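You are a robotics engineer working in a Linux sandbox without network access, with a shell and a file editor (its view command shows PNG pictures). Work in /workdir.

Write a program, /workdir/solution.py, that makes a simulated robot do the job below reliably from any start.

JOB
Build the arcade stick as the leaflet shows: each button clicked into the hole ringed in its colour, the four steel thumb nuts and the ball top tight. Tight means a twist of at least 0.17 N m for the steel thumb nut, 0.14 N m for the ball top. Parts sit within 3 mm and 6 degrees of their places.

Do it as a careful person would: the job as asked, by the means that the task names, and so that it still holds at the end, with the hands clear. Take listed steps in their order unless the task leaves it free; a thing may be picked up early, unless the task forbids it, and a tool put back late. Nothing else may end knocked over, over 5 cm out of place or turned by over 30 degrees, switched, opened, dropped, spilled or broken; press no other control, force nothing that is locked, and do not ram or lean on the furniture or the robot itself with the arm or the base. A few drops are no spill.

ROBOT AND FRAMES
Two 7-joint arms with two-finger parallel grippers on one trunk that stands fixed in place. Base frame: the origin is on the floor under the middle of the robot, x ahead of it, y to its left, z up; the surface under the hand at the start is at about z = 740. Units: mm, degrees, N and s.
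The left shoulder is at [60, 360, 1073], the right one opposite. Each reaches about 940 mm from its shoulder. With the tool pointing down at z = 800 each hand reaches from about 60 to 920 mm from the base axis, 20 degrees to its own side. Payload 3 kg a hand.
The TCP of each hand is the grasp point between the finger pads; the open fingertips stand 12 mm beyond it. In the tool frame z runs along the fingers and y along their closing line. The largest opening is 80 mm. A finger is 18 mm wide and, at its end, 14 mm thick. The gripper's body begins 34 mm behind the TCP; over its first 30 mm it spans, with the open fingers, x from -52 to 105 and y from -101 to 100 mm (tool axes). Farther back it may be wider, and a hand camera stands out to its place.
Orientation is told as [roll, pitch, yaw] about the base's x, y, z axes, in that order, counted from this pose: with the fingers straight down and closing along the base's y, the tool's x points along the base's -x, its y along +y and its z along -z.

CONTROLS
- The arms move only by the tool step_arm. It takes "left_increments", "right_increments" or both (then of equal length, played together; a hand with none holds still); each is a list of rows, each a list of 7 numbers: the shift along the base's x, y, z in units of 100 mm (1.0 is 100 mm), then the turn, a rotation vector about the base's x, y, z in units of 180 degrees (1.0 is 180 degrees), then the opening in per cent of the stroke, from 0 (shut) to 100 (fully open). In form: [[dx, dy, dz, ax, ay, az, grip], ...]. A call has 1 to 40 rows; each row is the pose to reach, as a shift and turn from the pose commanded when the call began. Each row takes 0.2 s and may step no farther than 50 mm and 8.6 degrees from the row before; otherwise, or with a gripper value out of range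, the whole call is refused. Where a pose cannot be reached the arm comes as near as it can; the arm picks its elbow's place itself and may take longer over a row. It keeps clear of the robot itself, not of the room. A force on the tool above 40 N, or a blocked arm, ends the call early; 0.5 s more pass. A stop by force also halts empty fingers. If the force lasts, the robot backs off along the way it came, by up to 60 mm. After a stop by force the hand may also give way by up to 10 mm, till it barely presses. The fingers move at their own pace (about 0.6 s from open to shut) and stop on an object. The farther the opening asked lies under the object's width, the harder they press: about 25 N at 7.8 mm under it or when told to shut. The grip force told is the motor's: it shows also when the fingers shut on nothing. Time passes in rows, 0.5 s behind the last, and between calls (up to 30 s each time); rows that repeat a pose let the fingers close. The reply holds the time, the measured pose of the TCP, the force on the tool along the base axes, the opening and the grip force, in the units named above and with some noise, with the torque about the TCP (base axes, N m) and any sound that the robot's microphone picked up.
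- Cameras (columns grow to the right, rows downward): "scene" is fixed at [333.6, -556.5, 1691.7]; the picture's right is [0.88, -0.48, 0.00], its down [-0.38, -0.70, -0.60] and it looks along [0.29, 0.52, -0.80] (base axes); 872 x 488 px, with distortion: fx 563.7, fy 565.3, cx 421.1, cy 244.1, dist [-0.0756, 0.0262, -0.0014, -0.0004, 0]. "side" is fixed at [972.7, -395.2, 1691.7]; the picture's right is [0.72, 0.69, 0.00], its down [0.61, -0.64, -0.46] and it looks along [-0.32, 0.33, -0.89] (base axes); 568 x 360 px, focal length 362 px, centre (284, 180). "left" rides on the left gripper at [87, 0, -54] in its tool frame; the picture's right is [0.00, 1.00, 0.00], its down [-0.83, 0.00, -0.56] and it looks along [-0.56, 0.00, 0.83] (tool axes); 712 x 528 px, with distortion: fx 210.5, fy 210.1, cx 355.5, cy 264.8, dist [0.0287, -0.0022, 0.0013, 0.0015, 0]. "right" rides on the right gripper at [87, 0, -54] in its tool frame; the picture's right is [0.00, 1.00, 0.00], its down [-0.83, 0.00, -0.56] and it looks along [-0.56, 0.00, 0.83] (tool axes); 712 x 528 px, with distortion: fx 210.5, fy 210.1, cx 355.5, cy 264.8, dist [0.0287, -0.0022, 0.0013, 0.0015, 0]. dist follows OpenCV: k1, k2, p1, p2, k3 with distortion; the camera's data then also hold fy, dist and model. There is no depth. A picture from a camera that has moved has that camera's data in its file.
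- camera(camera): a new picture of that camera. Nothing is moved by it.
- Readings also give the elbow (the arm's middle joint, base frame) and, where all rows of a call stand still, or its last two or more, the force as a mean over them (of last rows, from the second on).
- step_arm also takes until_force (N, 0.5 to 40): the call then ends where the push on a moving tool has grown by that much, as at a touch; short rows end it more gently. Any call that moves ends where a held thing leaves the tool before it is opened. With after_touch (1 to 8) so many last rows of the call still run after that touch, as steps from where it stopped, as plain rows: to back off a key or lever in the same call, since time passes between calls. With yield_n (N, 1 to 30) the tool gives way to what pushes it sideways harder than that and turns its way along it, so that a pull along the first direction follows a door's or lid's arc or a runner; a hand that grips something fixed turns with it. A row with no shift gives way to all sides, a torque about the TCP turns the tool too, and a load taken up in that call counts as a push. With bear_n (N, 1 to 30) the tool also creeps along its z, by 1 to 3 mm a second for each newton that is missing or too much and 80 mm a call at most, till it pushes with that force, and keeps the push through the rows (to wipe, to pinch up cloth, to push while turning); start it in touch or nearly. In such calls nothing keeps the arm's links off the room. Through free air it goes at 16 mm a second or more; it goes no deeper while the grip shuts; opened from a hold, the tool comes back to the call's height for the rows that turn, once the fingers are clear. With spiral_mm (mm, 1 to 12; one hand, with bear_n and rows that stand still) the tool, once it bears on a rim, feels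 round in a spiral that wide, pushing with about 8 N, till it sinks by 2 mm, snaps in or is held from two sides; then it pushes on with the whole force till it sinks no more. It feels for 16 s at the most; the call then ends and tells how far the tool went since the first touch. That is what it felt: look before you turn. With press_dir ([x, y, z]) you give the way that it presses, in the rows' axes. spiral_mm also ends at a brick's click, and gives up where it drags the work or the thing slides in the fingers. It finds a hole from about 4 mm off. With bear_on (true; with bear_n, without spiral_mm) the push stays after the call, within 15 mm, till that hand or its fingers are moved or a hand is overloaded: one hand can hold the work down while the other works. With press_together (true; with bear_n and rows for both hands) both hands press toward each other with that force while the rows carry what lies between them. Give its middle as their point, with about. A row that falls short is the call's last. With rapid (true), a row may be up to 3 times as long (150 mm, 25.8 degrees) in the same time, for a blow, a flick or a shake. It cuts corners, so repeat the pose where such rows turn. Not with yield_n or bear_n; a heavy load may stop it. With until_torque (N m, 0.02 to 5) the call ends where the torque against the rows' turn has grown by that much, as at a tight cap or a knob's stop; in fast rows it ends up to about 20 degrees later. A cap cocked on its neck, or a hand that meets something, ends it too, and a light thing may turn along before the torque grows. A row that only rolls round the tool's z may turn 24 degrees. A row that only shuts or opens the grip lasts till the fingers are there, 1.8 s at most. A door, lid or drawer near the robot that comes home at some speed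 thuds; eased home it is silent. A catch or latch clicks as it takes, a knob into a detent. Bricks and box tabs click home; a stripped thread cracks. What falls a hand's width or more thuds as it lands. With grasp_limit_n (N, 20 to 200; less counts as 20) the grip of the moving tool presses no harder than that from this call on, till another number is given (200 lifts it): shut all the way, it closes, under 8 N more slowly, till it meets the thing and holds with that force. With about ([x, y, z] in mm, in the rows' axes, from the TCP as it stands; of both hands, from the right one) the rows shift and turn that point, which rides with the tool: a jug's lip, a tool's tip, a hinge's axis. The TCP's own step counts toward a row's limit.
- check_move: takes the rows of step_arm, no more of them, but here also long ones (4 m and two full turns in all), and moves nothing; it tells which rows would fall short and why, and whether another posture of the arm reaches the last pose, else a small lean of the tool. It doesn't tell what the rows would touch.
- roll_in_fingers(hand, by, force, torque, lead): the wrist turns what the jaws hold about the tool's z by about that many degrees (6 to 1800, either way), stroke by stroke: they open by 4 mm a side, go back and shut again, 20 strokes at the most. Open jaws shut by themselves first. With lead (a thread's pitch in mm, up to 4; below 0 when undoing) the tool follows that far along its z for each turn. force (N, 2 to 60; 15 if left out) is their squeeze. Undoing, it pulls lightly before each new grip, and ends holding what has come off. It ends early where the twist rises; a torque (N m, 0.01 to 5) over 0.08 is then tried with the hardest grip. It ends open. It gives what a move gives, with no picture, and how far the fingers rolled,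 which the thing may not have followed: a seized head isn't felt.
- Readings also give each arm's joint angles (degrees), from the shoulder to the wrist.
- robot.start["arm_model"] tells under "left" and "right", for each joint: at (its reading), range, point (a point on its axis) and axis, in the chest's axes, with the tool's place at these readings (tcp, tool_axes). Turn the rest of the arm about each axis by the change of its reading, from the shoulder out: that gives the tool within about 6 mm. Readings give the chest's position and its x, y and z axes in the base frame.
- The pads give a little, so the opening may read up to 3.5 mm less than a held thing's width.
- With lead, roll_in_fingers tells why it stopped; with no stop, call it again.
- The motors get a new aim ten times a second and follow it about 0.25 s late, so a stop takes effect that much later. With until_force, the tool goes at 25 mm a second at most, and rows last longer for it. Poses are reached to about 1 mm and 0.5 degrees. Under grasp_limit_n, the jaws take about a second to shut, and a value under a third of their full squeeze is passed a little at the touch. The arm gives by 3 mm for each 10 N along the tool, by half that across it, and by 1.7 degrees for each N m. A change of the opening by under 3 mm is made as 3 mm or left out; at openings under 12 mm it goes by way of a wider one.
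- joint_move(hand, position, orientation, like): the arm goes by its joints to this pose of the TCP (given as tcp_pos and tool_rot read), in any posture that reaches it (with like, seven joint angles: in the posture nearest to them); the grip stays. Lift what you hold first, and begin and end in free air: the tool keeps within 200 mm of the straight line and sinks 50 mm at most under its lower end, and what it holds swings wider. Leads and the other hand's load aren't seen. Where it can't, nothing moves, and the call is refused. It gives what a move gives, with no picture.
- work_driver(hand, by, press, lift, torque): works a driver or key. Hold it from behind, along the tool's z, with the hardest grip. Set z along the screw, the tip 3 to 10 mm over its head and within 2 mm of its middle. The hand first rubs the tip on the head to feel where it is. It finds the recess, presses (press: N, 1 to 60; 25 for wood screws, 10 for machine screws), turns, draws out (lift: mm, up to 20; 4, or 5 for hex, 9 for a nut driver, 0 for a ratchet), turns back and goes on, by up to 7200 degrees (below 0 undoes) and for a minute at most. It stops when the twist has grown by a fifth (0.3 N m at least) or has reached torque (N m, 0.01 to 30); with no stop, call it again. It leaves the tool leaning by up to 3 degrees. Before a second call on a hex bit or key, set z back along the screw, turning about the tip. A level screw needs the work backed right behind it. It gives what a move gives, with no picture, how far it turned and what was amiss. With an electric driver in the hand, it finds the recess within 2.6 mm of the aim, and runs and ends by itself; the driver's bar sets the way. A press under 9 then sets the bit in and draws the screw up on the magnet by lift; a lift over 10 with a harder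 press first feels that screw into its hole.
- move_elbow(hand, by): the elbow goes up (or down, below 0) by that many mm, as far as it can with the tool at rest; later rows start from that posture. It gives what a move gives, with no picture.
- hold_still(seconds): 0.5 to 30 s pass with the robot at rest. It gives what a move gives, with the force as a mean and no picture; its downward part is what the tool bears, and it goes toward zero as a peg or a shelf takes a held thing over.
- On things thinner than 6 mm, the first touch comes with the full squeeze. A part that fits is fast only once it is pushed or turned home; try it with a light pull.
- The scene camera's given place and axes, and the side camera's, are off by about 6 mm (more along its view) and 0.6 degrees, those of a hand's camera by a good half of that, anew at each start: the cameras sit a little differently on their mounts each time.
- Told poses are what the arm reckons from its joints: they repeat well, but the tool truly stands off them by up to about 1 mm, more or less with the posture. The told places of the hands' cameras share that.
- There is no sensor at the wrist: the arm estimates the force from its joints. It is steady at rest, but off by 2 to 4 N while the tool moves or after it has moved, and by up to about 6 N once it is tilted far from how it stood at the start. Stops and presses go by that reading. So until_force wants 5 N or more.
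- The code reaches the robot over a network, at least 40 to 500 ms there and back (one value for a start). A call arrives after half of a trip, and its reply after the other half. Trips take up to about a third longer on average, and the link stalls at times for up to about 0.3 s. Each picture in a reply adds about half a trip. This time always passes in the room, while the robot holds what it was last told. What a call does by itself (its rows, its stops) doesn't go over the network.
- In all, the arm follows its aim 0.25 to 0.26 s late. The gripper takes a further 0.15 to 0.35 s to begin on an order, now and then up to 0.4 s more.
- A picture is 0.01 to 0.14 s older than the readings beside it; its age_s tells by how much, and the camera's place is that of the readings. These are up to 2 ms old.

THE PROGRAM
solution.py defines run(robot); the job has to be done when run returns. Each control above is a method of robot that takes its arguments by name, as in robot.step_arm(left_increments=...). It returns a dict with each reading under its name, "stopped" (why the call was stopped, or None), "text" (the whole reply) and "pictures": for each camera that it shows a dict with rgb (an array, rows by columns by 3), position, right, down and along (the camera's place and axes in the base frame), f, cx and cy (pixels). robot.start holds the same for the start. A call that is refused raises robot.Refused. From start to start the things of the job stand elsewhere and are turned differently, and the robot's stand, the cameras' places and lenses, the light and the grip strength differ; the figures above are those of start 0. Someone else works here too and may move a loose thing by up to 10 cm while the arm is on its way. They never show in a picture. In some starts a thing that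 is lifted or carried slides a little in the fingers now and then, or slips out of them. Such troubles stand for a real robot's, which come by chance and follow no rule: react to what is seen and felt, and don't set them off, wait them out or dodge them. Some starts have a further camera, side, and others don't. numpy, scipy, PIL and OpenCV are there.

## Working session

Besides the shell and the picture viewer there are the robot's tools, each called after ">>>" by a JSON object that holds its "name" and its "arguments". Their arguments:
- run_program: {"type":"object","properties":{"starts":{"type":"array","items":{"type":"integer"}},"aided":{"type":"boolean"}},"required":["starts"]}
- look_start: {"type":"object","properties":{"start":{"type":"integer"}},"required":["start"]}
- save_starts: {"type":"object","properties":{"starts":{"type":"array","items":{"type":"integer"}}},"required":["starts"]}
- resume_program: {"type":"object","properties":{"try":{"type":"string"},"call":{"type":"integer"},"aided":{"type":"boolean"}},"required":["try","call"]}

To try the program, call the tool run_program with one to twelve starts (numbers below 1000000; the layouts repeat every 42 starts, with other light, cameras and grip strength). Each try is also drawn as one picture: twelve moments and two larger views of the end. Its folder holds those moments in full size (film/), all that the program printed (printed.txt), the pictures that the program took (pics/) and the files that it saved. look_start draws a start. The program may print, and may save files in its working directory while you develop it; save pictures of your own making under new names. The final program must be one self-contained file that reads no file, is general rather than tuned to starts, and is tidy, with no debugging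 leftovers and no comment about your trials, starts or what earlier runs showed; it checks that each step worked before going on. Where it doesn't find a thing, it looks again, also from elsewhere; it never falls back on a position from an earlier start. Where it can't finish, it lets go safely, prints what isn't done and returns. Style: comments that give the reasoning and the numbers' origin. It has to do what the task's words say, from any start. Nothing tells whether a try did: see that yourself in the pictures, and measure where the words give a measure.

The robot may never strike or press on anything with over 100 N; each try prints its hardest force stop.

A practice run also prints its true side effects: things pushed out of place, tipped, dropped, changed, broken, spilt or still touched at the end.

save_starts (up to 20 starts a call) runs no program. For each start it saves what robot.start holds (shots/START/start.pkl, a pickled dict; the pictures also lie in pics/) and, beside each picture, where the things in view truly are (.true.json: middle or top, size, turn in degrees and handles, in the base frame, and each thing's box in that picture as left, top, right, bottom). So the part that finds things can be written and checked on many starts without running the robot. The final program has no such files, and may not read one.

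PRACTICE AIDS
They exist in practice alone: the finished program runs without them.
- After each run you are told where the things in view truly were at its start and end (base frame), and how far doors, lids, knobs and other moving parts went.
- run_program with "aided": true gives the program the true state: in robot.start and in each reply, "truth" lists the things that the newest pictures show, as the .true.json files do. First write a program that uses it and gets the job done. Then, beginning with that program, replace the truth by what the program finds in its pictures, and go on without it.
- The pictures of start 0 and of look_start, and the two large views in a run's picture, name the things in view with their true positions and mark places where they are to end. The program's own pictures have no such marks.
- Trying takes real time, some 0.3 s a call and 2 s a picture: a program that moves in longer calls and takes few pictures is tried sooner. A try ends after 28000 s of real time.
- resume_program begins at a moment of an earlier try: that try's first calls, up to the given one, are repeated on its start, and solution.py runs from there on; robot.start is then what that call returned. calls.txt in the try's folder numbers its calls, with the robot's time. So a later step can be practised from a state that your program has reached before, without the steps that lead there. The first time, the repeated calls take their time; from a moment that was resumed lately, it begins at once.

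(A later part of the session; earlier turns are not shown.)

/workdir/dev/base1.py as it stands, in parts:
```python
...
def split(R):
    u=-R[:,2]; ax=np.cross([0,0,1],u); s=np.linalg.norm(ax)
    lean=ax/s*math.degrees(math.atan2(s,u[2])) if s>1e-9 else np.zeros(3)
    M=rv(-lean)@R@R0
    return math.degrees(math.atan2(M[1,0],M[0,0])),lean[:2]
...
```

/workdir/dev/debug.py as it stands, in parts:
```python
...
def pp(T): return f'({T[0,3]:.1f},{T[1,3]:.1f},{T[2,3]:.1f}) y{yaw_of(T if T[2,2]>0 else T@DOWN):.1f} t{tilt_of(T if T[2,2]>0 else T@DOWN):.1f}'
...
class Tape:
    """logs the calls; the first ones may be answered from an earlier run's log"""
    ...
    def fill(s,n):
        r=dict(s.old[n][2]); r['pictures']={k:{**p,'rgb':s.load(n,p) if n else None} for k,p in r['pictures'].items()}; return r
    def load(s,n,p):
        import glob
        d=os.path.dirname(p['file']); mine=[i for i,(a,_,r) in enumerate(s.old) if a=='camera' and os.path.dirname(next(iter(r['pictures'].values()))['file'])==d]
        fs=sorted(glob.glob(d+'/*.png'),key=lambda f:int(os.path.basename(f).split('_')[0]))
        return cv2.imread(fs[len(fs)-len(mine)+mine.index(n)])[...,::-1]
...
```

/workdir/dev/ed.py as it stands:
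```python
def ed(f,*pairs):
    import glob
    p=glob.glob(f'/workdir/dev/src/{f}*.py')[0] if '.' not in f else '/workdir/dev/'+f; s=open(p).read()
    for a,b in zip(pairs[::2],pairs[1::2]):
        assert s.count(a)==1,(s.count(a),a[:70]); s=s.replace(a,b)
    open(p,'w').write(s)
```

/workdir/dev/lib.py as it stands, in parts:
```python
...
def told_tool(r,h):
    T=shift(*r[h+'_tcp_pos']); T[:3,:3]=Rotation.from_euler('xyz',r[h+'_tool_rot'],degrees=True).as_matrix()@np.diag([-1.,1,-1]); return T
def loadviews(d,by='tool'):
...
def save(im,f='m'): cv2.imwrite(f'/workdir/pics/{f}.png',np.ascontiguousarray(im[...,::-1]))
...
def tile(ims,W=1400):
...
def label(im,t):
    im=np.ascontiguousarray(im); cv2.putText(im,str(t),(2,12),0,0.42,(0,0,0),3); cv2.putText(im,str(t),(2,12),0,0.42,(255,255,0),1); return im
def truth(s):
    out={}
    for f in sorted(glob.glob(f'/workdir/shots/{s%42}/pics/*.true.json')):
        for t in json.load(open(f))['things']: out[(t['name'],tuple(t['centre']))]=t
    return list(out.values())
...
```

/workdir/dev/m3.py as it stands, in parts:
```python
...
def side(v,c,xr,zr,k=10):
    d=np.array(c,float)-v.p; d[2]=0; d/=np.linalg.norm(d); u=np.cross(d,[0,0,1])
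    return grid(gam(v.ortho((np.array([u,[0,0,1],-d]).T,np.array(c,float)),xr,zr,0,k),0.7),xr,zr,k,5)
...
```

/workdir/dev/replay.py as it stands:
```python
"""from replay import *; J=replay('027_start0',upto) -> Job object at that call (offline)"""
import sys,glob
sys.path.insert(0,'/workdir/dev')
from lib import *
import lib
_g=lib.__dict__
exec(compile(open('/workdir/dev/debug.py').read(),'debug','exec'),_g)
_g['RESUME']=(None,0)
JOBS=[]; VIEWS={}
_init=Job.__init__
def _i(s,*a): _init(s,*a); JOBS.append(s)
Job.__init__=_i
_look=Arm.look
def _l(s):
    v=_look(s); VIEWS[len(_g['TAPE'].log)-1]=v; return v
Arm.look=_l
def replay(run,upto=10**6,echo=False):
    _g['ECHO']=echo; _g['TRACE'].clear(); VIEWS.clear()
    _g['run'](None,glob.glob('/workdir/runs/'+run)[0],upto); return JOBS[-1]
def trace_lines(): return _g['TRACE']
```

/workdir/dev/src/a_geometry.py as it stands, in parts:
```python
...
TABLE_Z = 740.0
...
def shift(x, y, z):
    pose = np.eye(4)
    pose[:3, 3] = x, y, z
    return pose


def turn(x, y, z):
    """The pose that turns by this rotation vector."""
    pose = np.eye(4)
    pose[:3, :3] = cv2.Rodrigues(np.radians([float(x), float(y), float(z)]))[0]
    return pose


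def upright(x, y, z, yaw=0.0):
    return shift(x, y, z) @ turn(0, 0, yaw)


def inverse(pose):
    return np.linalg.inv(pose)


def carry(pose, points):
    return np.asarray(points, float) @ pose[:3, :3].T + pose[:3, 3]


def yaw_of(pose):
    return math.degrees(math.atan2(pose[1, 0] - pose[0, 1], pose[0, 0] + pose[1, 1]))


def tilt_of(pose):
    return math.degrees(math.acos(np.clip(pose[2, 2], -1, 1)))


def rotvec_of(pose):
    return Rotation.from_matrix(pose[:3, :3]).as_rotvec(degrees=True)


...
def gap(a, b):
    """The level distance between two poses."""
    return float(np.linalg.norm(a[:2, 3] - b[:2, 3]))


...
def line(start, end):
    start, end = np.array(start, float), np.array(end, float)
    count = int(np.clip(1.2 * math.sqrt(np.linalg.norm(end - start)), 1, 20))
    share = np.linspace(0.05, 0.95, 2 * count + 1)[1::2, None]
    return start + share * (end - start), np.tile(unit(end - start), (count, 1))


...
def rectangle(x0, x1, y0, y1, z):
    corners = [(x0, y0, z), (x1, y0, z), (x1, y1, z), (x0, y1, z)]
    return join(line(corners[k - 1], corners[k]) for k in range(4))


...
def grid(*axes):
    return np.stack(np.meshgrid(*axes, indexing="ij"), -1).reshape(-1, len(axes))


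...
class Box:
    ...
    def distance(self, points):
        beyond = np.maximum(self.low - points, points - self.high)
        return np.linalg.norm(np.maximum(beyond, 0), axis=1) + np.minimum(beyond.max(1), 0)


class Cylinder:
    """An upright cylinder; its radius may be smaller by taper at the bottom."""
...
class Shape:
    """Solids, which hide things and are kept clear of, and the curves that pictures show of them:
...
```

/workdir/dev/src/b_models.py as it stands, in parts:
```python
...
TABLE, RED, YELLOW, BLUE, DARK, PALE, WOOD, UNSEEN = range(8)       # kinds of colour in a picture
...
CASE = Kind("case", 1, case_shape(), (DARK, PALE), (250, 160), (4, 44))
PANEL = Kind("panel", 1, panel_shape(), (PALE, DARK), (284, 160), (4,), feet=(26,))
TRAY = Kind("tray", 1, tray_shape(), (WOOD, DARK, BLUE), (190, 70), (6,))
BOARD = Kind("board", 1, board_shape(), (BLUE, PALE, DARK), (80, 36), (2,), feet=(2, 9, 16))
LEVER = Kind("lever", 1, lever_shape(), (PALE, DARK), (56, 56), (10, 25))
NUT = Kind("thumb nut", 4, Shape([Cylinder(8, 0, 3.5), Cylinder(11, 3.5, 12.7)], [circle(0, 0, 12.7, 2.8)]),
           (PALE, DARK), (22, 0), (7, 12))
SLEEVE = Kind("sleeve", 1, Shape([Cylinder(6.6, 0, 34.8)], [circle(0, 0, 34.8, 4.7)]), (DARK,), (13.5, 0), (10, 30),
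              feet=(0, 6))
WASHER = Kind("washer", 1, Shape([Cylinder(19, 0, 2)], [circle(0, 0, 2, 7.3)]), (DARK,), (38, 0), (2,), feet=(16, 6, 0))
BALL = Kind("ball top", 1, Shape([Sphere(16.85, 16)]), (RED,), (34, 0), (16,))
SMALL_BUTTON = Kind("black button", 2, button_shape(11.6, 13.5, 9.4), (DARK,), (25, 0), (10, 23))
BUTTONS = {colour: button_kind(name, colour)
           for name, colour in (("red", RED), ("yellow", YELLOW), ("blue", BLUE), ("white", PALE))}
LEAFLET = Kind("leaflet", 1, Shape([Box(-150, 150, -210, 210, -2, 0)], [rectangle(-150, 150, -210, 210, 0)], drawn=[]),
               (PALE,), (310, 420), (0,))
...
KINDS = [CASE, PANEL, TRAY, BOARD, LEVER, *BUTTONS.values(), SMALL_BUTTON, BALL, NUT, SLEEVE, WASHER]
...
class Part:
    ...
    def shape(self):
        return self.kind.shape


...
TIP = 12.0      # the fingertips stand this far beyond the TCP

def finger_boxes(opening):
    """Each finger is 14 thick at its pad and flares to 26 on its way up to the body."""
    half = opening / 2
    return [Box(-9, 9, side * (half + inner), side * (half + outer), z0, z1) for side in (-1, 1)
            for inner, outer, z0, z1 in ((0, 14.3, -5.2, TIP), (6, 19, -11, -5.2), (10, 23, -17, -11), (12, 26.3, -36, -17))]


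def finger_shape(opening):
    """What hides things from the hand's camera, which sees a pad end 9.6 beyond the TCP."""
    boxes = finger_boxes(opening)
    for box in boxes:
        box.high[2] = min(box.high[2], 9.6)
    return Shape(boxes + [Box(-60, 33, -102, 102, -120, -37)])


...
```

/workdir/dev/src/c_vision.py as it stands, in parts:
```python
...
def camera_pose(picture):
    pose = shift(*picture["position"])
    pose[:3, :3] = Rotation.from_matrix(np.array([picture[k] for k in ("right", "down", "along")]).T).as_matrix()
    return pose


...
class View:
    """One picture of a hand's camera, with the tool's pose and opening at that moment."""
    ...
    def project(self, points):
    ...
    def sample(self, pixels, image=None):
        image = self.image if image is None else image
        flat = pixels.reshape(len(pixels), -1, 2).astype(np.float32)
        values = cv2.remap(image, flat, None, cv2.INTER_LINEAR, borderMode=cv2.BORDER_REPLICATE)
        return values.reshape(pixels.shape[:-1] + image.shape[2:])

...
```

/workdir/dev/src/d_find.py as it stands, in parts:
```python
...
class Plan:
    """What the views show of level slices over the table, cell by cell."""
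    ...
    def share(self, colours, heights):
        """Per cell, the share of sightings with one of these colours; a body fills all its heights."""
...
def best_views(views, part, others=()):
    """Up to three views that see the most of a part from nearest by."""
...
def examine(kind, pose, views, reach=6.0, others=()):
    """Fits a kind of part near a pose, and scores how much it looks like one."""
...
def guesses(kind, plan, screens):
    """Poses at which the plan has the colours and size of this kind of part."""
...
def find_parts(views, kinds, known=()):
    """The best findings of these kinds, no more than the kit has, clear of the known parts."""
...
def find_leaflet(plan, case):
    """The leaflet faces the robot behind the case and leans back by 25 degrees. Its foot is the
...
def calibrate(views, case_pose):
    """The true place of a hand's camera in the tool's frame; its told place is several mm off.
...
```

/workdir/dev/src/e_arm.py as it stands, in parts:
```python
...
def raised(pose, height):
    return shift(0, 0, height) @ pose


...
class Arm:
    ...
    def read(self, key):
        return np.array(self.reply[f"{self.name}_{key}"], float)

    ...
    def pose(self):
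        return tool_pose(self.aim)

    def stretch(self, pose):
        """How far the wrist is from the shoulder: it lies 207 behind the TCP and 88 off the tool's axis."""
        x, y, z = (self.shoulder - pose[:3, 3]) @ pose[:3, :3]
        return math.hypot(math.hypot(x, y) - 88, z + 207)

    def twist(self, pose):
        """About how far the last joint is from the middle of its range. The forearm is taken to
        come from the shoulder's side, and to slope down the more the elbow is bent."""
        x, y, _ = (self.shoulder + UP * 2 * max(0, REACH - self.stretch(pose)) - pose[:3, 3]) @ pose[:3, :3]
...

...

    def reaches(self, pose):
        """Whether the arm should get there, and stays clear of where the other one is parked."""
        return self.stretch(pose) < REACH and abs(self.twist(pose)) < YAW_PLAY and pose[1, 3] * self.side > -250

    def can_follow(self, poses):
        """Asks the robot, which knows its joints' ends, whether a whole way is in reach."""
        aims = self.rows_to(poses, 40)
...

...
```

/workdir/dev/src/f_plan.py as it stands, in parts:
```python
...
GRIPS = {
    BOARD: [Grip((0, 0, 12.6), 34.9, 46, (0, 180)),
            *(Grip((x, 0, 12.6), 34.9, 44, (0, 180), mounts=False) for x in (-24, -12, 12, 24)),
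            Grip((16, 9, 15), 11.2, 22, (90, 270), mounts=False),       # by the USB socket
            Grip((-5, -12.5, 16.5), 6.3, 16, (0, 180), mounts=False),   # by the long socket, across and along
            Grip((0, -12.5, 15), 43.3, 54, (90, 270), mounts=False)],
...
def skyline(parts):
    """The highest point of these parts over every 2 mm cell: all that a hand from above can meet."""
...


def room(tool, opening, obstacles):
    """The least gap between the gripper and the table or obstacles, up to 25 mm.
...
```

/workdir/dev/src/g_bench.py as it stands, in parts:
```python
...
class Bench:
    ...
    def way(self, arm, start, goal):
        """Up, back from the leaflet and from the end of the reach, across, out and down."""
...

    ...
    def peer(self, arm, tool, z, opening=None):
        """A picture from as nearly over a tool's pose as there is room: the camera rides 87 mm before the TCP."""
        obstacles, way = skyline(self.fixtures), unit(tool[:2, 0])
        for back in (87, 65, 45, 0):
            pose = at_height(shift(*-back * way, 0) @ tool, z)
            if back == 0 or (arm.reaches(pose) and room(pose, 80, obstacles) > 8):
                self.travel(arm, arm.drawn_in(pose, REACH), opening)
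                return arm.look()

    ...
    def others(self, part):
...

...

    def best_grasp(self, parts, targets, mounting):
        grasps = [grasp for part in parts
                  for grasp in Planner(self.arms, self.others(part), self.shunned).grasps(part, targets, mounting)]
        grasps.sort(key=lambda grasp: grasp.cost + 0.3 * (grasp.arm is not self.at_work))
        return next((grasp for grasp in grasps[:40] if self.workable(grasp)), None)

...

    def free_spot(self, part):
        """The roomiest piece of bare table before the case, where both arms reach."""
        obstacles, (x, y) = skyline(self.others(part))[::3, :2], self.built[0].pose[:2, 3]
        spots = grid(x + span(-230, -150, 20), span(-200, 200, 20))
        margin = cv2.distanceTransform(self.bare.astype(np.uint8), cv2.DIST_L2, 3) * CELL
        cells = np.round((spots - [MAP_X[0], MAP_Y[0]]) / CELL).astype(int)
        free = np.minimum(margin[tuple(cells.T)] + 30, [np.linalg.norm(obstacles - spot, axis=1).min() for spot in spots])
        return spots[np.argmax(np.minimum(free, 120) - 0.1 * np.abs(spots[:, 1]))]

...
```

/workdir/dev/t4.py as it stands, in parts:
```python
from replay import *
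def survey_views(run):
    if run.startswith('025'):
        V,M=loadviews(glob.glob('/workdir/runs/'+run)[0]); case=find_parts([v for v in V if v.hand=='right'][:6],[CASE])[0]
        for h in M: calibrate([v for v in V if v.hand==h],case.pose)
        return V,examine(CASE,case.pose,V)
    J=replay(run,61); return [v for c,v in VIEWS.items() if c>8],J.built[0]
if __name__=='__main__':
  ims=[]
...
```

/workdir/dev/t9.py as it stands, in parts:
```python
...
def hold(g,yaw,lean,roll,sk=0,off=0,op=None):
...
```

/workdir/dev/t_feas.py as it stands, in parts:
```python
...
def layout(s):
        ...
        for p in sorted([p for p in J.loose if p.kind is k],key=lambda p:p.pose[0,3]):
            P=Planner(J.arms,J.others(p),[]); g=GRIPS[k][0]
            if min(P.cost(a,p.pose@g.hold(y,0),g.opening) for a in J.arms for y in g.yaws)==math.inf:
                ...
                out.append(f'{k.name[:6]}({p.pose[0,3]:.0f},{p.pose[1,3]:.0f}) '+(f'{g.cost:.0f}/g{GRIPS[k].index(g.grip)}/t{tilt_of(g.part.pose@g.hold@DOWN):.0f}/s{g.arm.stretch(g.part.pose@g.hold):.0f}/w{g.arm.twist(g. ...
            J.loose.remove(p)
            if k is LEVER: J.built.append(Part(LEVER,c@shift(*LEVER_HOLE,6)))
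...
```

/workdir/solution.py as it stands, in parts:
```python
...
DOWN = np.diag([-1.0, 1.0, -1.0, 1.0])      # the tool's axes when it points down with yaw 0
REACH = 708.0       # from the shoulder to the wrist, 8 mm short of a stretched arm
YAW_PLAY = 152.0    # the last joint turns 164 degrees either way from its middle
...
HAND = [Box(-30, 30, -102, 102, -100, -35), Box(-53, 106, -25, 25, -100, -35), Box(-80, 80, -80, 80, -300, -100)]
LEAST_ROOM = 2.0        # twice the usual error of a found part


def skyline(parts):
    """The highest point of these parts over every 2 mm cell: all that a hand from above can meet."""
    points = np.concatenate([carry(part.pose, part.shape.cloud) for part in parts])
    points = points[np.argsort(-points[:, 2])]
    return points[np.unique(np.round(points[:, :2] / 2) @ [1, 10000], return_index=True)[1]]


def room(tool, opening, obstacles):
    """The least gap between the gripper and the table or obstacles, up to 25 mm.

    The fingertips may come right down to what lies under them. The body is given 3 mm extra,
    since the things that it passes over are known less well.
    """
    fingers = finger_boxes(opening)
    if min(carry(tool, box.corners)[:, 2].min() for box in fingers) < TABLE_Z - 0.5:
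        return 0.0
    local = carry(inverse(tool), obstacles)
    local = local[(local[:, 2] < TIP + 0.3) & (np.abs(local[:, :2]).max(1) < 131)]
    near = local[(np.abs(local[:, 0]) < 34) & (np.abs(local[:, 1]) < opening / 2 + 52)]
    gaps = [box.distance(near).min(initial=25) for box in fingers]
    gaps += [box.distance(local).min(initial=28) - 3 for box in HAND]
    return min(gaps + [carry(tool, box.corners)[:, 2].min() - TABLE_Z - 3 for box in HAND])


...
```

```bash
cd /workdir/dev; cat > t10.py <<'E'
import t_feas
from t_feas import *
for s,sign in ((1,1),(1,-1),(40,1),(40,-1),(18,1),(18,-1),(39,1),(24,-1),(3,-1),(31,-1),(32,-1),(16,-1)):
    t_feas.SIGN=sign; J=layout(s); p=next(p for p in J.loose if p.kind is BOARD); print(s,sign,'up',p.pose[:3,2])
    obs={}
    for q in J.others(p):
        if gap(q.pose,p.pose)<320: obs.setdefault(q.kind.name,[]).append(q)
    obs={k:skyline(v) for k,v in obs.items()}; out=[]
    for gi,g in enumerate(GRIPS[BOARD]):
        best=[]
        for arm,yaw,lean in itertools.product(J.arms,g.yaws,g.leans):
            T=p.pose@g.hold(yaw,lean)
            if arm.stretch(T)<714 and abs(arm.twist(T))<160:
                r=min((round(float(room(T,g.opening,o)),1),k) for k,o in obs.items()); best.append((*r,gi,arm.name,yaw,lean))
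        if best: out.append(max(best))
    print('    ',sorted(out)[::-1][:4])
E
timeout 570 python3 t10.py
```

```text
1 1 up [-0.06 -0.34  0.94]
     [(1.5, 'tray', 7, 'left', 270, -30), (-1.7, 'tray', 6, 'right', 180, 5), (-2.6, 'tray', 1, 'left', 180, -15), (-3.1, 'tray', 2, 'left', 180, -15)]
1 -1 up [0.06 0.34 0.94]
     [(10.4, 'case', 7, 'right', 90, -30), (-1.5, 'leaflet', 6, 'left', 0, 15), (-3.5, 'tray', 3, 'left', 0, 5), (-3.6, 'tray', 0, 'left', 0, 10)]
40 1 up [ 0.04 -0.29  0.96]
     [(0.2, 'leaflet', 7, 'right', 270, -35), (-1.9, 'tray', 4, 'right', 180, 25), (-2.5, 'tray', 3, 'right', 180, 20), (-4.8, 'tray', 1, 'right', 180, 25)]
40 -1 up [-0.04  0.29  0.96]
     [(2.6, 'leaflet', 7, 'right', 270, 10), (2.4, 'tray', 6, 'right', 180, 15), (-2.2, 'tray', 3, 'right', 180, 25), (-2.3, 'tray', 0, 'right', 180, 15)]
18 1 up [0.07 0.1  0.99]
     [(-0.1, 'case', 7, 'right', 270, -20), (-2.8, 'tray', 1, 'right', 0, 35), (-3.4, 'tray', 2, 'right', 0, 35), (-3.7, 'washer', 6, 'left', 0, 20)]
18 -1 up [-0.07 -0.1   0.99]
     [(6.9, 'tray', 1, 'right', 0, 10), (2.4, 'washer', 2, 'right', 0, 25), (0.9, 'leaflet', 7, 'right', 270, -5), (-0.3, 'washer', 6, 'right', 0, 30)]
39 1 up [0. 0. 1.]
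     [(-3.8, 'case', 5, 'right', 270, -20), (-4.3, 'case', 7, 'right', 270, -35), (-14.7, 'lever', 0, 'left', 180, -35), (-15.4, 'lever', 3, 'left', 180, -30)]
24 -1 up [-0.02  0.42  0.91]
     [(8.5, 'case', 7, 'right', 270, 35), (0.0, 'case', 4, 'right', 180, 50), (0.0, 'case', 3, 'right', 180, 50), (0.0, 'case', 2, 'right', 180, 50)]
3 -1 up [-0.01 -0.39  0.92]
     [(7.5, 'washer', 6, 'right', 180, 0), (4.6, 'leaflet', 5, 'right', 270, 20), (0.0, 'black button', 0, 'right', 180, 5), (-2.5, 'tray', 3, 'right', 180, -20)]
31 -1 up [ 0.02 -0.44  0.9 ]
     [(0.1, 'tray', 6, 'right', 180, 5), (0.0, 'ball top', 4, 'right', 180, 20), (0.0, 'ball top', 3, 'right', 180, 20), (0.0, 'ball top', 2, 'right', 180, 10)]
32 -1 up [-0.1   0.31  0.95]
     [(6.4, 'leaflet', 7, 'right', 90, -10), (-2.1, 'case', 0, 'right', 180, 10), (-2.8, 'lever', 6, 'right', 180, 5), (-3.2, 'case', 3, 'right', 180, 20)]
16 -1 up [ 0.07 -0.32  0.95]
     [(9.9, 'leaflet', 7, 'right', 270, 40), (0.2, 'tray', 6, 'right', 180, 5), (-0.3, 'tray', 5, 'right', 270, 40), (-2.5, 'tray', 3, 'right', 180, -30)]
```

```bash
cd /workdir/dev; cat > t11.py <<'E'
from t4 import *
ims=[]
for run in ('025_start12','025_start41'):
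    V,case=survey_views(run); tr=find_parts(V,[TRAY],[case])[0]
    if tr.pose[1,0]<0: tr.pose=tr.pose@turn(0,0,180)
    print(pp(tr.pose),tr.score)
    for v in best_views(V,tr,[case])[:2]:
      for z in (15,):
        P=carry(tr.pose,grid(np.arange(-40,40,.2),np.arange(-100,100,.2),[z])[:,[1,0,2]]).reshape(400,1000,3)
        im=np.ascontiguousarray((255*(v.sample(v.project(P))/255)**.8).astype(np.uint8))
        for x in range(-90,100,10): cv2.line(im,(500+5*x,0),(500+5*x,12),(255,0,0)); cv2.putText(im,str(x),(490+5*x,24),0,.35,(255,0,0))
        for y in range(-30,40,10): cv2.line(im,(0,200+5*y),(12,200+5*y),(255,0,0))
        ims.append(label(im[:330],f'{run} eye {carry(inverse(tr.pose),v.eye)}'))
save(tile(ims[:3],1002))
E
python3 t11.py
```

```text
(736.5,71.5,740.1) yaw 86.9 tilt 0.1 0.713592543701748
(747.6,-55.5,739.4) yaw 90.5 tilt 0.0 0.5532662568885608
```

View /workdir/pics/m.png

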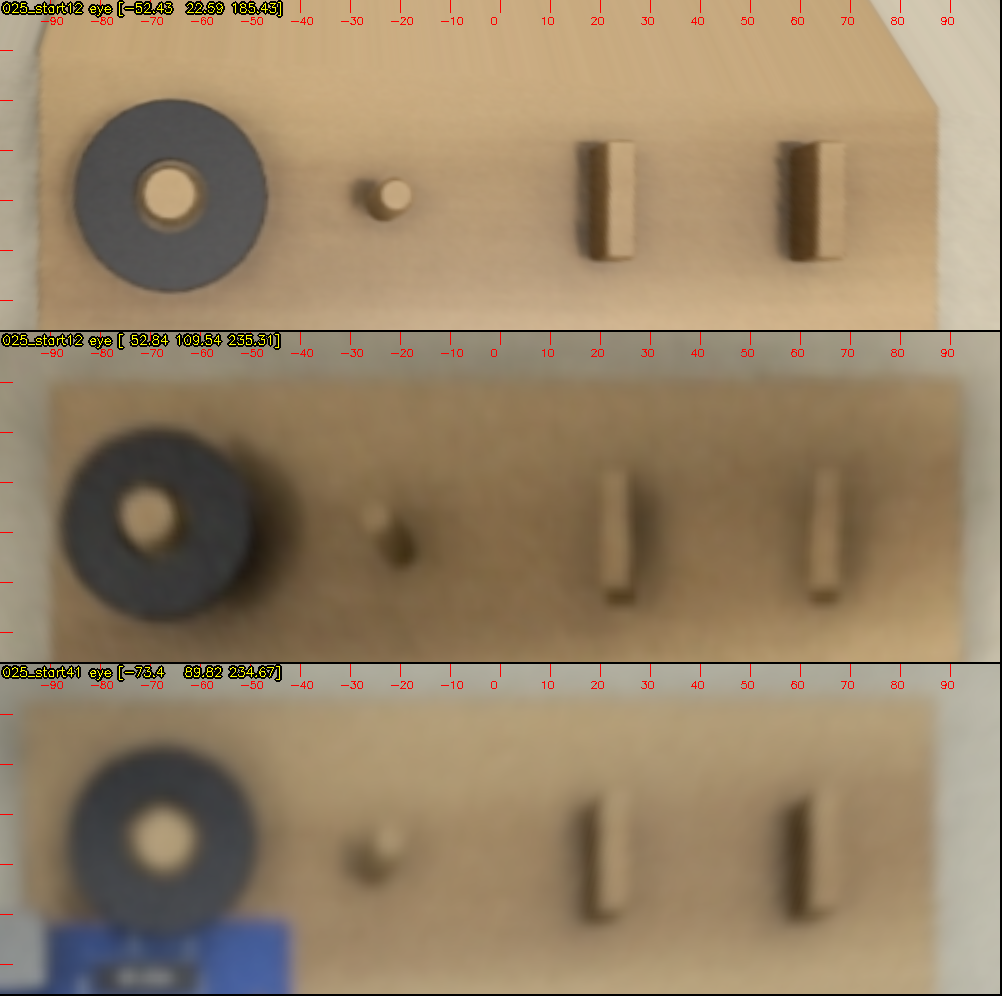

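```bash
cd /workdir/dev; python3 - <<'E'
from ed import ed
ed('b','''    """The wooden tray; its rails and pegs are taken as four ridges, so either end may be which."""
    ridges = [Box(side * x0, side * x1, -12, 12, 6, top) for side in (-1, 1) for x0, x1, top in ((19, 27, 15), (58, 69, 15))]
    return Shape([Box(-95, 95, -35, 35, 0, 6)] + ridges, [rectangle(-95, 95, -35, 35, 6)], drawn=[])
''','''    """The wooden tray, with pegs for the washer and the sleeve and two rails for the board."""
    props = [Cylinder(5, 6, 22, -66), Cylinder(3.3, 6, 21, -22), Box(22, 27, -12, 12, 6, 15), Box(64, 69, -12, 12, 6, 15)]
    return Shape([Box(-95, 95, -35, 35, 0, 6)] + props, [rectangle(-95, 95, -35, 35, 6)], drawn=props)
''')
ed('d','if kind in (CASE, PANEL):\n                yield','if kind in (CASE, PANEL, TRAY):\n                yield')
E
cat > t12.py <<'E'
from t4 import *
for run in sys.argv[1:]:
    V,case=survey_views(run); plan=Plan(V); F=sorted([examine(TRAY,p,V,11,[case]) for p in guesses(TRAY,plan,[case])],key=lambda p:-p.score)
    w=[t for t in truth(int(run.split('start')[1])) if t['name']=='dust washer'][0]
    print(run,[(round(yaw_of(p.pose)),round(p.score,2)) for p in F[:3]],carry(inverse(F[0].pose),w['centre']))
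E
python3 t12.py 028_start0 028_start5 025_start{4,7,9,10,12,13,41}
```

```text
Not done: the right arm was stopped on its way: the arm fell short
 line 31, in park
    self.route(arm, upright(330, 560 * arm.side, TABLE_Z + 340) @ DOWN, 80)
                                       ^^^^^^^^
AttributeError: 'NoneType' object has no attribute 'side'
Traceback (most recent call last):
  File "/workdir/dev/t12.py", line 3, in <module>
    V,case=survey_views(run); plan=Plan(V); F=sorted([examine(TRAY,p,V,11,[case]) for p in guesses(TRAY,plan,[case])],key=lambda p:-p.score)
           ~~~~~~~~~~~~^^^^^
  File "/workdir/dev/t4.py", line 7, in survey_views
    J=replay(run,61); return [v for c,v in VIEWS.items() if c>8],J.built[0]
                                                                 ~~~~~~~^^^
IndexError: list index out of range
```

```bash
cd /workdir/dev; python3 - <<'E'
s=open('t4.py').read()
a=s.index('def survey_views'); b=s.index("if __name__")
s=s[:a]+'''def all_views(run):
    """views of a logged run, by call number, uncalibrated"""
    d=glob.glob('/workdir/runs/'+run)[0]; tape=Tape(None,d,10**6); st=tape.old[0][2]; V={}; tint={}; last=st
    M={h:inverse(told_tool(st,h))@camera_pose(st['pictures'][h]) for h in ('left','right')}
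    for i,(n,k,r) in enumerate(tape.old):
        if 'left_tcp_pos' in r: last=r
        if n=='camera' and k['camera'] in M:
            yield i,k['camera'],(lambda i=i,h=k['camera'],last=last:(lambda pic:View(pic,camera_pose(pic)@inverse(M[h]),M[h],last[h+'_grip_width'],tint.get(h)))(tape.fill(i)['pictures'][h])),tint
def survey_views(run,n=21):
    if run.startswith('025'): V,M=loadviews(glob.glob('/workdir/runs/'+run)[0])
    else:
        V=[]
        for i,h,f,tint in itertools.islice(all_views(run),n if run>'033' else 18):
            v=f(); tint[h]=v.table_tint; v.hand=h; v.call=i; V.append(v)
    case=find_parts([v for v in V if v.hand=='right'][:6],[CASE])[0]
    for h in ('left','right'): calibrate([v for v in V if v.hand==h][::-1],case.pose)
    return V,examine(CASE,case.pose,V)
'''+s[b:]
open('t4.py','w').write(s)
E
python3 t12.py 028_start0 028_start5 025_start{4,7,9,10,12,13,41}
```

```text
Traceback (most recent call last):
  File "/workdir/dev/t12.py", line 3, in <module>
    V,case=survey_views(run); plan=Plan(V); F=sorted([examine(TRAY,p,V,11,[case]) for p in guesses(TRAY,plan,[case])],key=lambda p:-p.score)
           ~~~~~~~~~~~~^^^^^
  File "/workdir/dev/t4.py", line 14, in survey_views
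    for i,h,f,tint in itertools.islice(all_views(run),n if run>'033' else 18):
                      ~~~~~~~~~~~~~~~~^^^^^^^^^^^^^^^^^^^^^^^^^^^^^^^^^^^^^^^
  File "/workdir/dev/t4.py", line 4, in all_views
    d=glob.glob('/workdir/runs/'+run)[0]; tape=Tape(None,d,10**6); st=tape.old[0][2]; V={}; tint={}; last=st
                                               ^^^^
NameError: name 'Tape' is not defined. Did you mean: 'type'?
```

```bash
cd /workdir/dev; echo "Tape=_g['Tape']" >> replay.py; python3 t12.py 028_start0 028_start5 025_start{4,7,9,10,12,13,41}
```

```text
028_start0 [(89, 0.61), (-90, 0.37), (89, 0.26)] [-66.02   0.22  17.06]
028_start5 [(88, 0.51), (88, 0.29), (-87, 0.27)] [-66.89   0.43  17.2 ]
025_start4 [(83, 0.49), (-97, 0.28), (-98, 0.24)] [-68.99  -1.79  20.76]
025_start7 [(90, 0.76), (90, 0.4), (-91, 0.36)] [-65.02  -0.33  18.6 ]
025_start9 [(90, 0.53), (-91, 0.29), (-91, 0.24)] [-65.27  -0.66  17.46]
025_start10 [(90, 0.51), (-91, 0.28), (-90, 0.27)] [-64.85   0.84  16.61]
025_start12 [(87, 0.71), (-93, 0.37), (87, 0.33)] [-64.83  -1.15  16.43]
025_start13 [(94, 0.6), (-86, 0.29), (-86, 0.28)] [-67.21  -1.59  17.38]
025_start41 [(90, 0.55), (-90, 0.24), (-88, 0.22)] [-66.35  -1.15  17.52]
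```

```bash
cd /workdir/dev; cat > src/f_plan.py <<'E'


# ---------------------------------------------------------------- choosing grasps

ANY_YAW = tuple(range(0, 360, 15))
SOME_LEAN = tuple(range(-20, 21, 5))


@dataclasses.dataclass
class Grip:
    """A way to hold a part that lets it be set in."""
    place: tuple            # the TCP in the part's frame
    width: float            # what the shut fingers read
    opening: float          # the opening to go down with, and to let go
    yaws: tuple = ANY_YAW
    leans: tuple = (0,)     # about the closing line, for reach or room

    def hold(self, yaw, lean):
        """The tool in the part's frame. It leans about a point 5 mm up the pads, and rises
        where a finger's corner would come down on what lies under the part."""
        x, y, z = self.place
        angle, floor = math.radians(abs(lean)), min(z - TIP, 3)
        pivot = max(z - TIP + 5, floor + 5 * math.cos(angle) + 9 * math.sin(angle))
        return upright(x, y, pivot, yaw) @ turn(0, lean, 0) @ shift(0, 0, TIP - 5) @ DOWN


GRIPS = {
    BOARD: [Grip((0, 0, 12.6), 34.9, 46, (0, 180))],
    LEVER: [Grip((0, 0, 62), 8.8, 26, leans=SOME_LEAN)],
    PANEL: [Grip((1, -5, 8.5), 20.2, 32, (55.6, 235.6))],       # the web between two holes at its middle
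    NUT: [Grip((0, 0, 13.2), 21.3, 32)],
    # Held by its plunger, a button is pushed home by the fingertips on its flange.
    SMALL_BUTTON: [Grip((0, 0, 37), 18, 25)],
    **{kind: [Grip((0, 0, 37), 23.2, 30)] for kind in BUTTONS.values()},
    SLEEVE: [Grip((0, 0, 32), 12.8, 24, leans=SOME_LEAN)],
    WASHER: [Grip((0, 0, 9), 36.4, 48, leans=SOME_LEAN), Grip((0, 0, 12), 36.4, 48)],   # off its peg, or off the table
    BALL: [Grip((0, 0, 19.7), 31.9, 44)],
}

# The gripper's rounded body in four steps, the block on its back, the camera in two, and the wrist.
HAND = [Box(-15, 15, -93, 93, -100, -34), Box(-18, 18, -102, 102, -100, -38), Box(-24, 24, -104, 104, -100, -48),
        Box(-32, 32, -104, 104, -100, -64), Box(-53, 0, -21, 21, -100, -45), Box(74, 98, -16, 16, -100, -49),
        Box(0, 106, -16, 16, -130, -58), Box(-80, 80, -80, 80, -300, -100)]
LEAST_ROOM = 2.0        # twice the usual error of a found part


def skyline(parts):
    """The highest point of these parts over every 2 mm cell: all that a hand from above can meet."""
    points = np.concatenate([carry(part.pose, part.shape.cloud) for part in parts])
    points = points[np.argsort(-points[:, 2])]
    return points[np.unique(np.round(points[:, :2] / 2) @ [1, 10000], return_index=True)[1]]


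def lowest(tool, boxes):
    return min(carry(tool, box.corners)[:, 2].min() for box in boxes)


def room(tool, opening, obstacles):
    """The least gap between the gripper and the table or obstacles, up to 25 mm.

    The fingertips may come right down to what lies under them. The body is given 3 mm extra,
    since the things that it passes over are known less well.
    """
    fingers, local = finger_boxes(opening), carry(inverse(tool), obstacles)
    local = local[(local[:, 2] < TIP + 0.3) & (np.abs(local[:, :2]).max(1) < 131)]
    near = local[(np.abs(local[:, 0]) < 34) & (np.abs(local[:, 1]) < opening / 2 + 52)]
    high = local[local[:, 2] < -6]
    return min(*(box.distance(near).min(initial=25) for box in fingers),
               *(box.distance(high).min(initial=28) - 3 for box in HAND),
               lowest(tool, HAND) - TABLE_Z, 10 * (lowest(tool, fingers) - TABLE_Z + 0.5))


def pinch(cloud, tool):
    """What the fingers get hold of when they shut on a cloud of points with the tool about here.

    Gives the tool centred on it, the width, and a flaw that is 0 for a square hold at the
    pads' middle and 3 or more where the thing might squirt out or be missed.
    """
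    local = carry(inverse(tool), cloud)
    swept = local[(np.abs(local[:, 0]) < 10.5) & (local[:, 2] > -6.5) & (local[:, 2] < TIP + 1)]
    sure = swept[(np.abs(swept[:, 0]) < 7.5) & (swept[:, 2] > -3.5) & (swept[:, 2] < TIP - 2.5)]
    if len(sure) < 2 or np.ptp(sure[:, 1]) < 5:
        return tool, 0.0, math.inf
    low, high = sure[:, 1].min(), sure[:, 1].max()
    sides = [sure[np.abs(sure[:, 1] - face) < 1][:, ::2] for face in (low, high)]       # where each pad touches
    askew = np.linalg.norm(sides[0][:, None] - sides[1], axis=2).min() / (high - low)
    astray = max(np.linalg.norm(side.mean(0) - [0, 3]) for side in sides)
    flaw = 8 * askew + (np.ptp(swept[:, 1]) - (high - low)) + (astray / 5) ** 2
    return tool @ shift(0, (low + high) / 2, 0), high - low, flaw


@dataclasses.dataclass
class Grasp:
    cost: float
    arm: Arm
    part: Part
    hold: np.ndarray        # the tool in the part's frame
    width: float
    opening: float
    mounts: bool            # a Grip; other grasps only take the part to a better spot
    target: np.ndarray = None

    @property
    def tool(self):
        return self.part.pose @ self.hold

    @property
    def standoff(self):
        """How far back along its z the tool has the fingertips 10 mm clear of the part."""
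        local = carry(inverse(self.hold), self.part.shape.cloud)
        return TIP + 10 - local[np.abs(local[:, 0]) < 15, 2].min()


class Planner:
    """Rates ways to take a part by reach and room. shunned: tool poses at which a grasp has failed."""

    def __init__(self, arms, part, others, shunned):
        self.arms, self.part, self.shunned = arms, part, shunned
        self.obstacles, self.known = skyline(others), {}
        self.nearby = self.obstacles[np.linalg.norm(self.obstacles - part.pose[:3, 3], axis=1) < 220]

    def cost(self, arm, tool, opening, obstacles):
        """Under BARRED where the pose will do; beyond that it still tells how much is amiss."""
        amiss = arm.overreach(tool)
        if amiss > 12:
            return math.inf
        space, stretch, twist = room(tool, opening, obstacles), arm.stretch(tool), abs(arm.twist(tool))
        amiss = max(amiss, 0) + max(LEAST_ROOM - space, 0)
        return (10 / max(space, LEAST_ROOM) + max(0, stretch - 660) / 30 + 0.3 * (twist / YAW_PLAY) ** 4
                + max(0, twist - 135) / 10 + (BARRED + amiss) * (amiss > 0))

    def rated(self, arm, hold, width, opening, mounts, extra):
        tool = self.part.pose @ hold
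        failures = sum(gap(tool, bad) < 25 and np.linalg.norm(rotvec_of(inverse(bad) @ tool)) < 25 for bad in self.shunned)
        cost = self.cost(arm, tool, opening, self.nearby) + extra + 3 * failures
        return Grasp(cost, arm, self.part, hold, width, opening, mounts)

    def grips(self):
        for grip, arm in itertools.product(GRIPS[self.part.kind], self.arms):
            for yaw, lean in itertools.product(grip.yaws, grip.leans):
                yield self.rated(arm, grip.hold(yaw, lean), grip.width, grip.opening, True, abs(lean) / 6)

    def pinches(self):
        """Any hold will do to set a part aside. Holds are drawn at random, and the best are varied.

        A hold is the pads' middle, and the hand's yaw, its lean about the closing line and its roll.
        """
        chance, cloud = np.random.default_rng(len(self.shunned)), carry(self.part.pose, self.part.shape.cloud)
        back, tried = inverse(self.part.pose), []

        def rate(draw):
            tool = upright(*draw[:4]) @ turn(0, draw[4], 0) @ turn(draw[5], 0, 0) @ shift(0, 0, 3) @ DOWN
            arms = [arm for arm in self.arms if arm.overreach(tool) < 30]
            tool, width, flaw = pinch(cloud, tool) if arms else (tool, 0, math.inf)
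            if flaw < 8 and width < 68:
                extra = (flaw + BARRED * (flaw > 3) + abs(draw[4]) / 15 + abs(draw[5]) / 6
                         + np.linalg.norm(tool[:2, 3] - cloud[:, :2].mean(0)) / 25)
                tried.extend((self.rated(arm, back @ tool, width - 0.8, width + 9, False, extra), draw) for arm in arms)

        for _ in range(5000):
            rate(np.array([*chance.choice(cloud) + chance.normal(0, 2, 3), chance.uniform(0, 360),
                           chance.uniform(-40, 55), chance.normal(0, 12)]))
        for scale in (1, 1, 0.7, 0.7, 0.4, 0.4):
            for _, draw in sorted(tried, key=lambda pair: pair[0].cost)[:40] * 6:
                rate(draw + scale * chance.normal(0, [2, 2, 1.5, 6, 5, 4]))
        return [grasp for grasp, _ in tried]

    def errands(self, grasps, targets):
        """The best of these grasps, each with the target that suits its arm best."""
        for grasp in sorted(grasps, key=lambda grasp: grasp.cost)[:80]:
            if grasp.cost < BARRED:
                more, index = min((self.end_cost(grasp, target @ grasp.hold), k) for k, target in enumerate(targets))
                if more < BARRED:
                    yield dataclasses.replace(grasp, cost=grasp.cost + more, target=targets[index])

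    def end_cost(self, grasp, tool):
        """A part may be let go up to 4 mm over the table, where the fingertips reach below it."""
        drop = min(4, max(0, TABLE_Z - lowest(tool, finger_boxes(grasp.opening))))
        key = grasp.arm.name, grasp.opening, (np.round(tool, 2) + 0.0).tobytes()
        if key not in self.known:
            self.known[key] = self.cost(grasp.arm, raised(tool, drop), grasp.opening, self.obstacles) + drop / 2
        return self.known[key]

    def has_way(self, grasp):
        """Whether the hand also has room on its way down to the part, up with it and down to the target."""
        ways = [grasp.tool @ shift(0, 0, -grasp.standoff * share) for share in (0.5, 1)]
        ways += [raised(end, z) for end in (ways[1], grasp.tool, grasp.target @ grasp.hold) for z in (12, 25, 50)]
        return all(room(tool, grasp.opening, self.obstacles) >= LEAST_ROOM for tool in ways)
E
python3 - <<'E'
from ed import ed
ed('f','''LEAST_ROOM = 2.0        # twice the usual error of a found part
''','''LEAST_ROOM = 2.0        # twice the usual error of a found part
BARRED = 100.0          # a cost that no usable grasp comes near
''')
ed('e','''    def reaches(self, pose):
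        """Whether the arm should get there, and stays clear of where the other one is parked."""
        return self.stretch(pose) < REACH and abs(self.twist(pose)) < YAW_PLAY and pose[1, 3] * self.side > -250
''','''    def overreach(self, pose):
        """Below 0 where the arm should get there, and stays clear of where the other one is parked."""
        return max(self.stretch(pose) - REACH, abs(self.twist(pose)) - YAW_PLAY - 8, -250 - pose[1, 3] * self.side)
''')
ed('b','''def finger_boxes(opening):''','''@functools.lru_cache(maxsize=64)
def finger_boxes(opening):''','''    boxes = finger_boxes(opening)
''','''    boxes = copy.deepcopy(finger_boxes(opening))
''')
ed('f','width + 9, False','round(width + 9), False')
s=open('src/g_bench.py').read()
a=s.index('    def best_grasp'); b=s.index('    def free_spot')
s=s[:a]+'''    def best_grasp(self, parts, targets, mounting, ignored=()):
        """The cheapest grasp, of any of these parts, with which an arm can follow the whole errand."""
        errands = []
        for part in parts:
            planner = Planner(self.arms, part, [other for other in self.others(part) if other not in ignored], self.shunned)
            grasps = planner.grips() if mounting else planner.pinches()
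            errands += [(grasp, planner) for grasp in planner.errands(grasps, targets)]
        for grasp, planner in sorted(errands, key=lambda pair: pair[0].cost + 0.3 * (pair[0].arm is not self.at_work)):
            arm, end = grasp.arm, raised(grasp.target @ grasp.hold, 4)
            if planner.has_way(grasp) and arm.can_follow(self.way(arm, arm.pose, grasp.tool) + self.way(arm, grasp.tool, end)):
                return grasp
        return None

'''+s[b:]
s=s.replace('arm.reaches(pose)','arm.overreach(pose) < 0')
open('src/g_bench.py','w').write(s)
s=open('t_feas.py').read()
a=s.index("            P=Planner"); b=s.index("            J.loose.remove(p)")
s=s[:a]+'''            P=Planner(J.arms,p,J.others(p),[]); g=min(P.grips(),key=lambda g:g.cost)
            if g.cost>=BARRED and not (FIRST and k is not BOARD):
                t1=time.time(); g=J.best_grasp([p],[upright(*J.free_spot(p),740,y) for y in ANY_YAW],False)
                out.append(f'{k.name[:6]}({p.pose[0,3]:.0f},{p.pose[1,3]:.0f}) '+(f'{g.cost:.0f}/w{g.width:.0f}/t{tilt_of(g.tool@DOWN):.0f}r{np.degrees(np.arcsin(g.tool[2,1])):.0f}/s{g.arm.stretch(g.tool):.0f}/j{g.arm.twist(g.tool):.0f}/room{room(g.tool,g.opening,P.obstacles):.0f}' if g else 'NONE')+f'[{time.time()-t1:.0f}s]')
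'''+s[b:]
s=s.replace('ORDER=','FIRST=int(__import__("os").environ.get("FIRST",0))\nORDER=',1)
open('t_feas.py','w').write(s)
E
(timeout 570 python3 t_feas.py 0 1 5 16 18 19 24 > /tmp/f1.txt &  timeout 570 python3 t_feas.py 25 28 29 31 34 39 40 41 > /tmp/f2.txt; wait); cat /tmp/f1.txt /tmp/f2.txt
```

```text
0 [645.  50.] board(817,67) NONE[9s] 10s
1 [595. 100.] board(741,96) NONE[13s] white (900,-200) 5/w32/t29r-0/s713/j6/room19[6s] 22s
5 [645.   0.] board(796,19) 9/w62/t9r5/s684/j-111/room15[10s] red bu(936,-346) 6/w32/t33r-0/s713/j-9/room16[6s] 17s
16 [595. -50.] board(745,-34) NONE[13s] thumb (907,-353) 8/w21/t38r0/s709/j-153/room16[8s] 22s
18 [645. 100.] board(801,-45) NONE[11s] white (884,-205) 3/w32/t22r0/s695/j-40/room25[6s] 18s
19 [645.  50.] board(689,-194) 2/w44/t2r0/s569/j-104/room18[8s] thumb (882,-380) 3/w21/t17r0/s691/j-51/room24[6s] thumb (922,-239) 8/w21/t31r0/s712/j-9/room10[7s] 22s
24 [595.  50.] board(733,64) NONE[11s] 13s
25 [595.   0.] white (910,-321) 5/w32/t28r-1/s712/j10/room19[6s] 8s
28 [595. 100.] board(742,134) 4/w34/t11r-1/s626/j-93/room8[12s] thumb (877,-240) 4/w21/t21r-0/s693/j-7/room25[8s] sleeve(882,-191) 4/w12/t29r0/s689/j-2/room15[7s] 28s
29 [645.  50.] board(796,-116) 3/w11/t1r-0/s678/j-133/room15[8s] ball t(939,-289) 10/w32/t33r-1/s713/j159/room11[5s] 14s
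31 [595.   0.] board(752,-62) NONE[11s] thumb (869,-347) 4/w21/t12r0/s700/j-3/room16[7s] black (813,-286) 2/w26/t8r0/s656/j-1/room15[10s] 30s
34 [595. 100.] board(727,6) 4/w34/t0r0/s676/j48/room7[11s] 13s
39 [695. -50.] board(850,-30) 8/w19/t13r-1/s711/j122/room14[6s] 7s
40 [595. -50.] board(745,-76) NONE[12s] 13s
41 [595.   0.] board(720,-136) 2/w43/t1r-0/s611/j-67/room14[11s] 12s
```

```bash
cd /workdir/dev; cat > mkj.py <<'E'
from t4 import *
import t_feas
out={}
for run in sys.argv[1:]:
    V,case=survey_views(run); plan=Plan(V); leaf=find_leaflet(plan,case); found=find_parts(V,KINDS[1:],[case,leaf])
    print(run,'missing',[k.name for k in KINDS[1:] if k.count>sum(p.kind is k for p in found)])
    out[run]=([(p.kind.name,p.pose) for p in [case,leaf]+found],plan.share((TABLE,),[0])>.5)
try: old=pickle.load(open('/tmp/jobs.pkl','rb'))
except Exception: old={}
pickle.dump({**old,**out},open('/tmp/jobs.pkl','wb'))
E
python3 mkj.py 028_start0 028_start5 025_start{4,7,9,10,12,13,41}
cat > t13.py <<'E'
from t_feas import *
JOBS=pickle.load(open('/tmp/jobs.pkl','rb'))
def real(run):
    J=layout(int(run.split('start')[1])%42); K={k.name:k for k in KINDS+[LEAFLET]}; P=[Part(K[n],T) for n,T in JOBS[run][0]]; J.bare=JOBS[run][1]
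    J.built=P[:1]; J.fixtures=[p for p in P if p.kind in (LEAFLET,TRAY)]; J.loose=[p for p in P[2:] if p.kind is not TRAY]; return J
def show(g,P): 
    return f'{g.cost:.1f}/w{g.width:.0f}/t{tilt_of(g.tool@DOWN):.0f}r{np.degrees(np.arcsin(g.tool[2,1])):.0f}/s{g.arm.stretch(g.tool):.0f}/j{g.arm.twist(g.tool):.0f}/room{room(g.tool,g.opening,P.obstacles):.0f}/flaw{pinch(carry(g.part.pose,g.part.shape.cloud),g.tool)[2]:.1f} {g.hold[:3,3].round()} way {P.has_way(g)}'
if __name__=='__main__':
  for run in sys.argv[1:]:
    J=real(run) if 'start' in run else layout(int(run)); p=next(p for p in J.loose if p.kind is BOARD); P=Planner(J.arms,p,J.others(p),[]); G=sorted(P.pinches(),key=lambda g:g.cost)
    print(run,len(G),sum(g.cost<BARRED for g in G)); 
    for g in G[:1]+G[30:31]: print('   ',show(g,P))
E
python3 t13.py 028_start0 025_start{4,7,9,10,13} 1 16 24
```

```text
028_start0 missing []
028_start5 missing []
025_start4 missing ['washer']
025_start7 missing []
025_start9 missing []
025_start10 missing []
025_start12 missing []
025_start13 missing []
025_start41 missing ['thumb nut']
028_start0 2401 505Traceback (most recent call last):
  File "/workdir/dev/t13.py", line 12, in <module>
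    for g in G[:1]+G[30:31]: print('   ',show(g,P))
                                         ~~~~^^^^^
  File "/workdir/dev/t13.py", line 7, in show
    return f'{g.cost:.1f}/w{g.width:.0f}/t{tilt_of(g.tool@DOWN):.0f}r{np.degrees(np.arcsin(g.tool[2,1])):.0f}/s{g.arm.stretch(g.tool):.0f}/j{g.arm.twist(g.tool):.0f}/room{room(g.tool,g.opening,P.obstacles):.0f}/flaw{pinch(carry(g.part.pose,g.part.shape.cloud),g.tool)[2]:.1f} {g.hold[:3,3].round()} way {P.has_way(g)}'
                                                                                                                                                                                                                                                                                                                ~~~~~~~~~^^^
  File "/workdir/dev/src/f_plan.py", line 188, in has_way
    ways += [raised(end, z) for end in (ways[1], grasp.tool, grasp.target @ grasp.hold) for z in (12, 25, 50)]
                                                             ~~~~~~~~~~~~~^~~~~~~~~~~~
ValueError: matmul: Input operand 0 does not have enough dimensions (has 0, gufunc core with signature (n?,k),(k,m?)->(n?,m?) requires 1)
```

```bash
cd /workdir/dev; sed -i 's/^    return f.{g.cost:.1f}/    g=dataclasses.replace(g,target=g.part.pose if g.target is None else g.target)\n&/' t13.py; python3 t13.py 028_start0 025_start{4,7,9,10,13} 1 16 24
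```

```text
028_start0 2401 505
    4.3/w62/t7r-1/s698/j-133/room15/flaw0.9 [-10.  13.  12.] way True
    4.8/w63/t10r-3/s693/j-134/room17/flaw1.2 [-10.  13.  13.] way True
025_start4 4040 1023
    2.3/w36/t3r1/s659/j-45/room10/flaw0.3 [16. -2.  9.] way True
    2.6/w36/t3r2/s655/j-45/room11/flaw0.5 [18. -2. 10.] way True
025_start7 3172 1130
    2.8/w36/t6r-6/s589/j43/room9/flaw0.2 [12. -1.  7.] way True
    3.1/w36/t7r-7/s588/j40/room10/flaw0.6 [10. -1.  8.] way True
025_start9 4218 916
    1.8/w64/t0r0/s656/j30/room12/flaw0.6 [-10.   5.  11.] way True
    2.6/w35/t2r-0/s658/j121/room12/flaw0.8 [-17.   3.  11.] way True
025_start10 4072 507
    3.9/w62/t11r2/s649/j-67/room12/flaw1.5 [-10. -15.  13.] way True
    4.2/w62/t9r2/s651/j83/room8/flaw1.4 [ -9. -17.  13.] way True
025_start13 4447 1252
    1.7/w35/t3r-3/s627/j45/room11/flaw0.2 [ 3. -0.  5.] way True
    2.1/w35/t3r-3/s629/j43/room11/flaw0.5 [ 4. -0.  6.] way True
1 4533 994
    3.7/w35/t3r3/s641/j61/room6/flaw0.7 [-15.   2.  10.] way True
    4.0/w35/t6r3/s623/j62/room7/flaw0.9 [-17.   3.  11.] way True
16 4709 1640
    2.2/w35/t1r0/s660/j120/room11/flaw0.5 [17.  2.  8.] way True
    2.5/w35/t3r0/s658/j122/room9/flaw0.6 [13.  2.  8.] way True
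24 4196 815
    4.8/w35/t2r1/s642/j67/room8/flaw2.1 [-25.   2.   7.] way True
    5.4/w35/t2r-0/s642/j66/room5/flaw2.4 [-22.   2.   7.] way True
```

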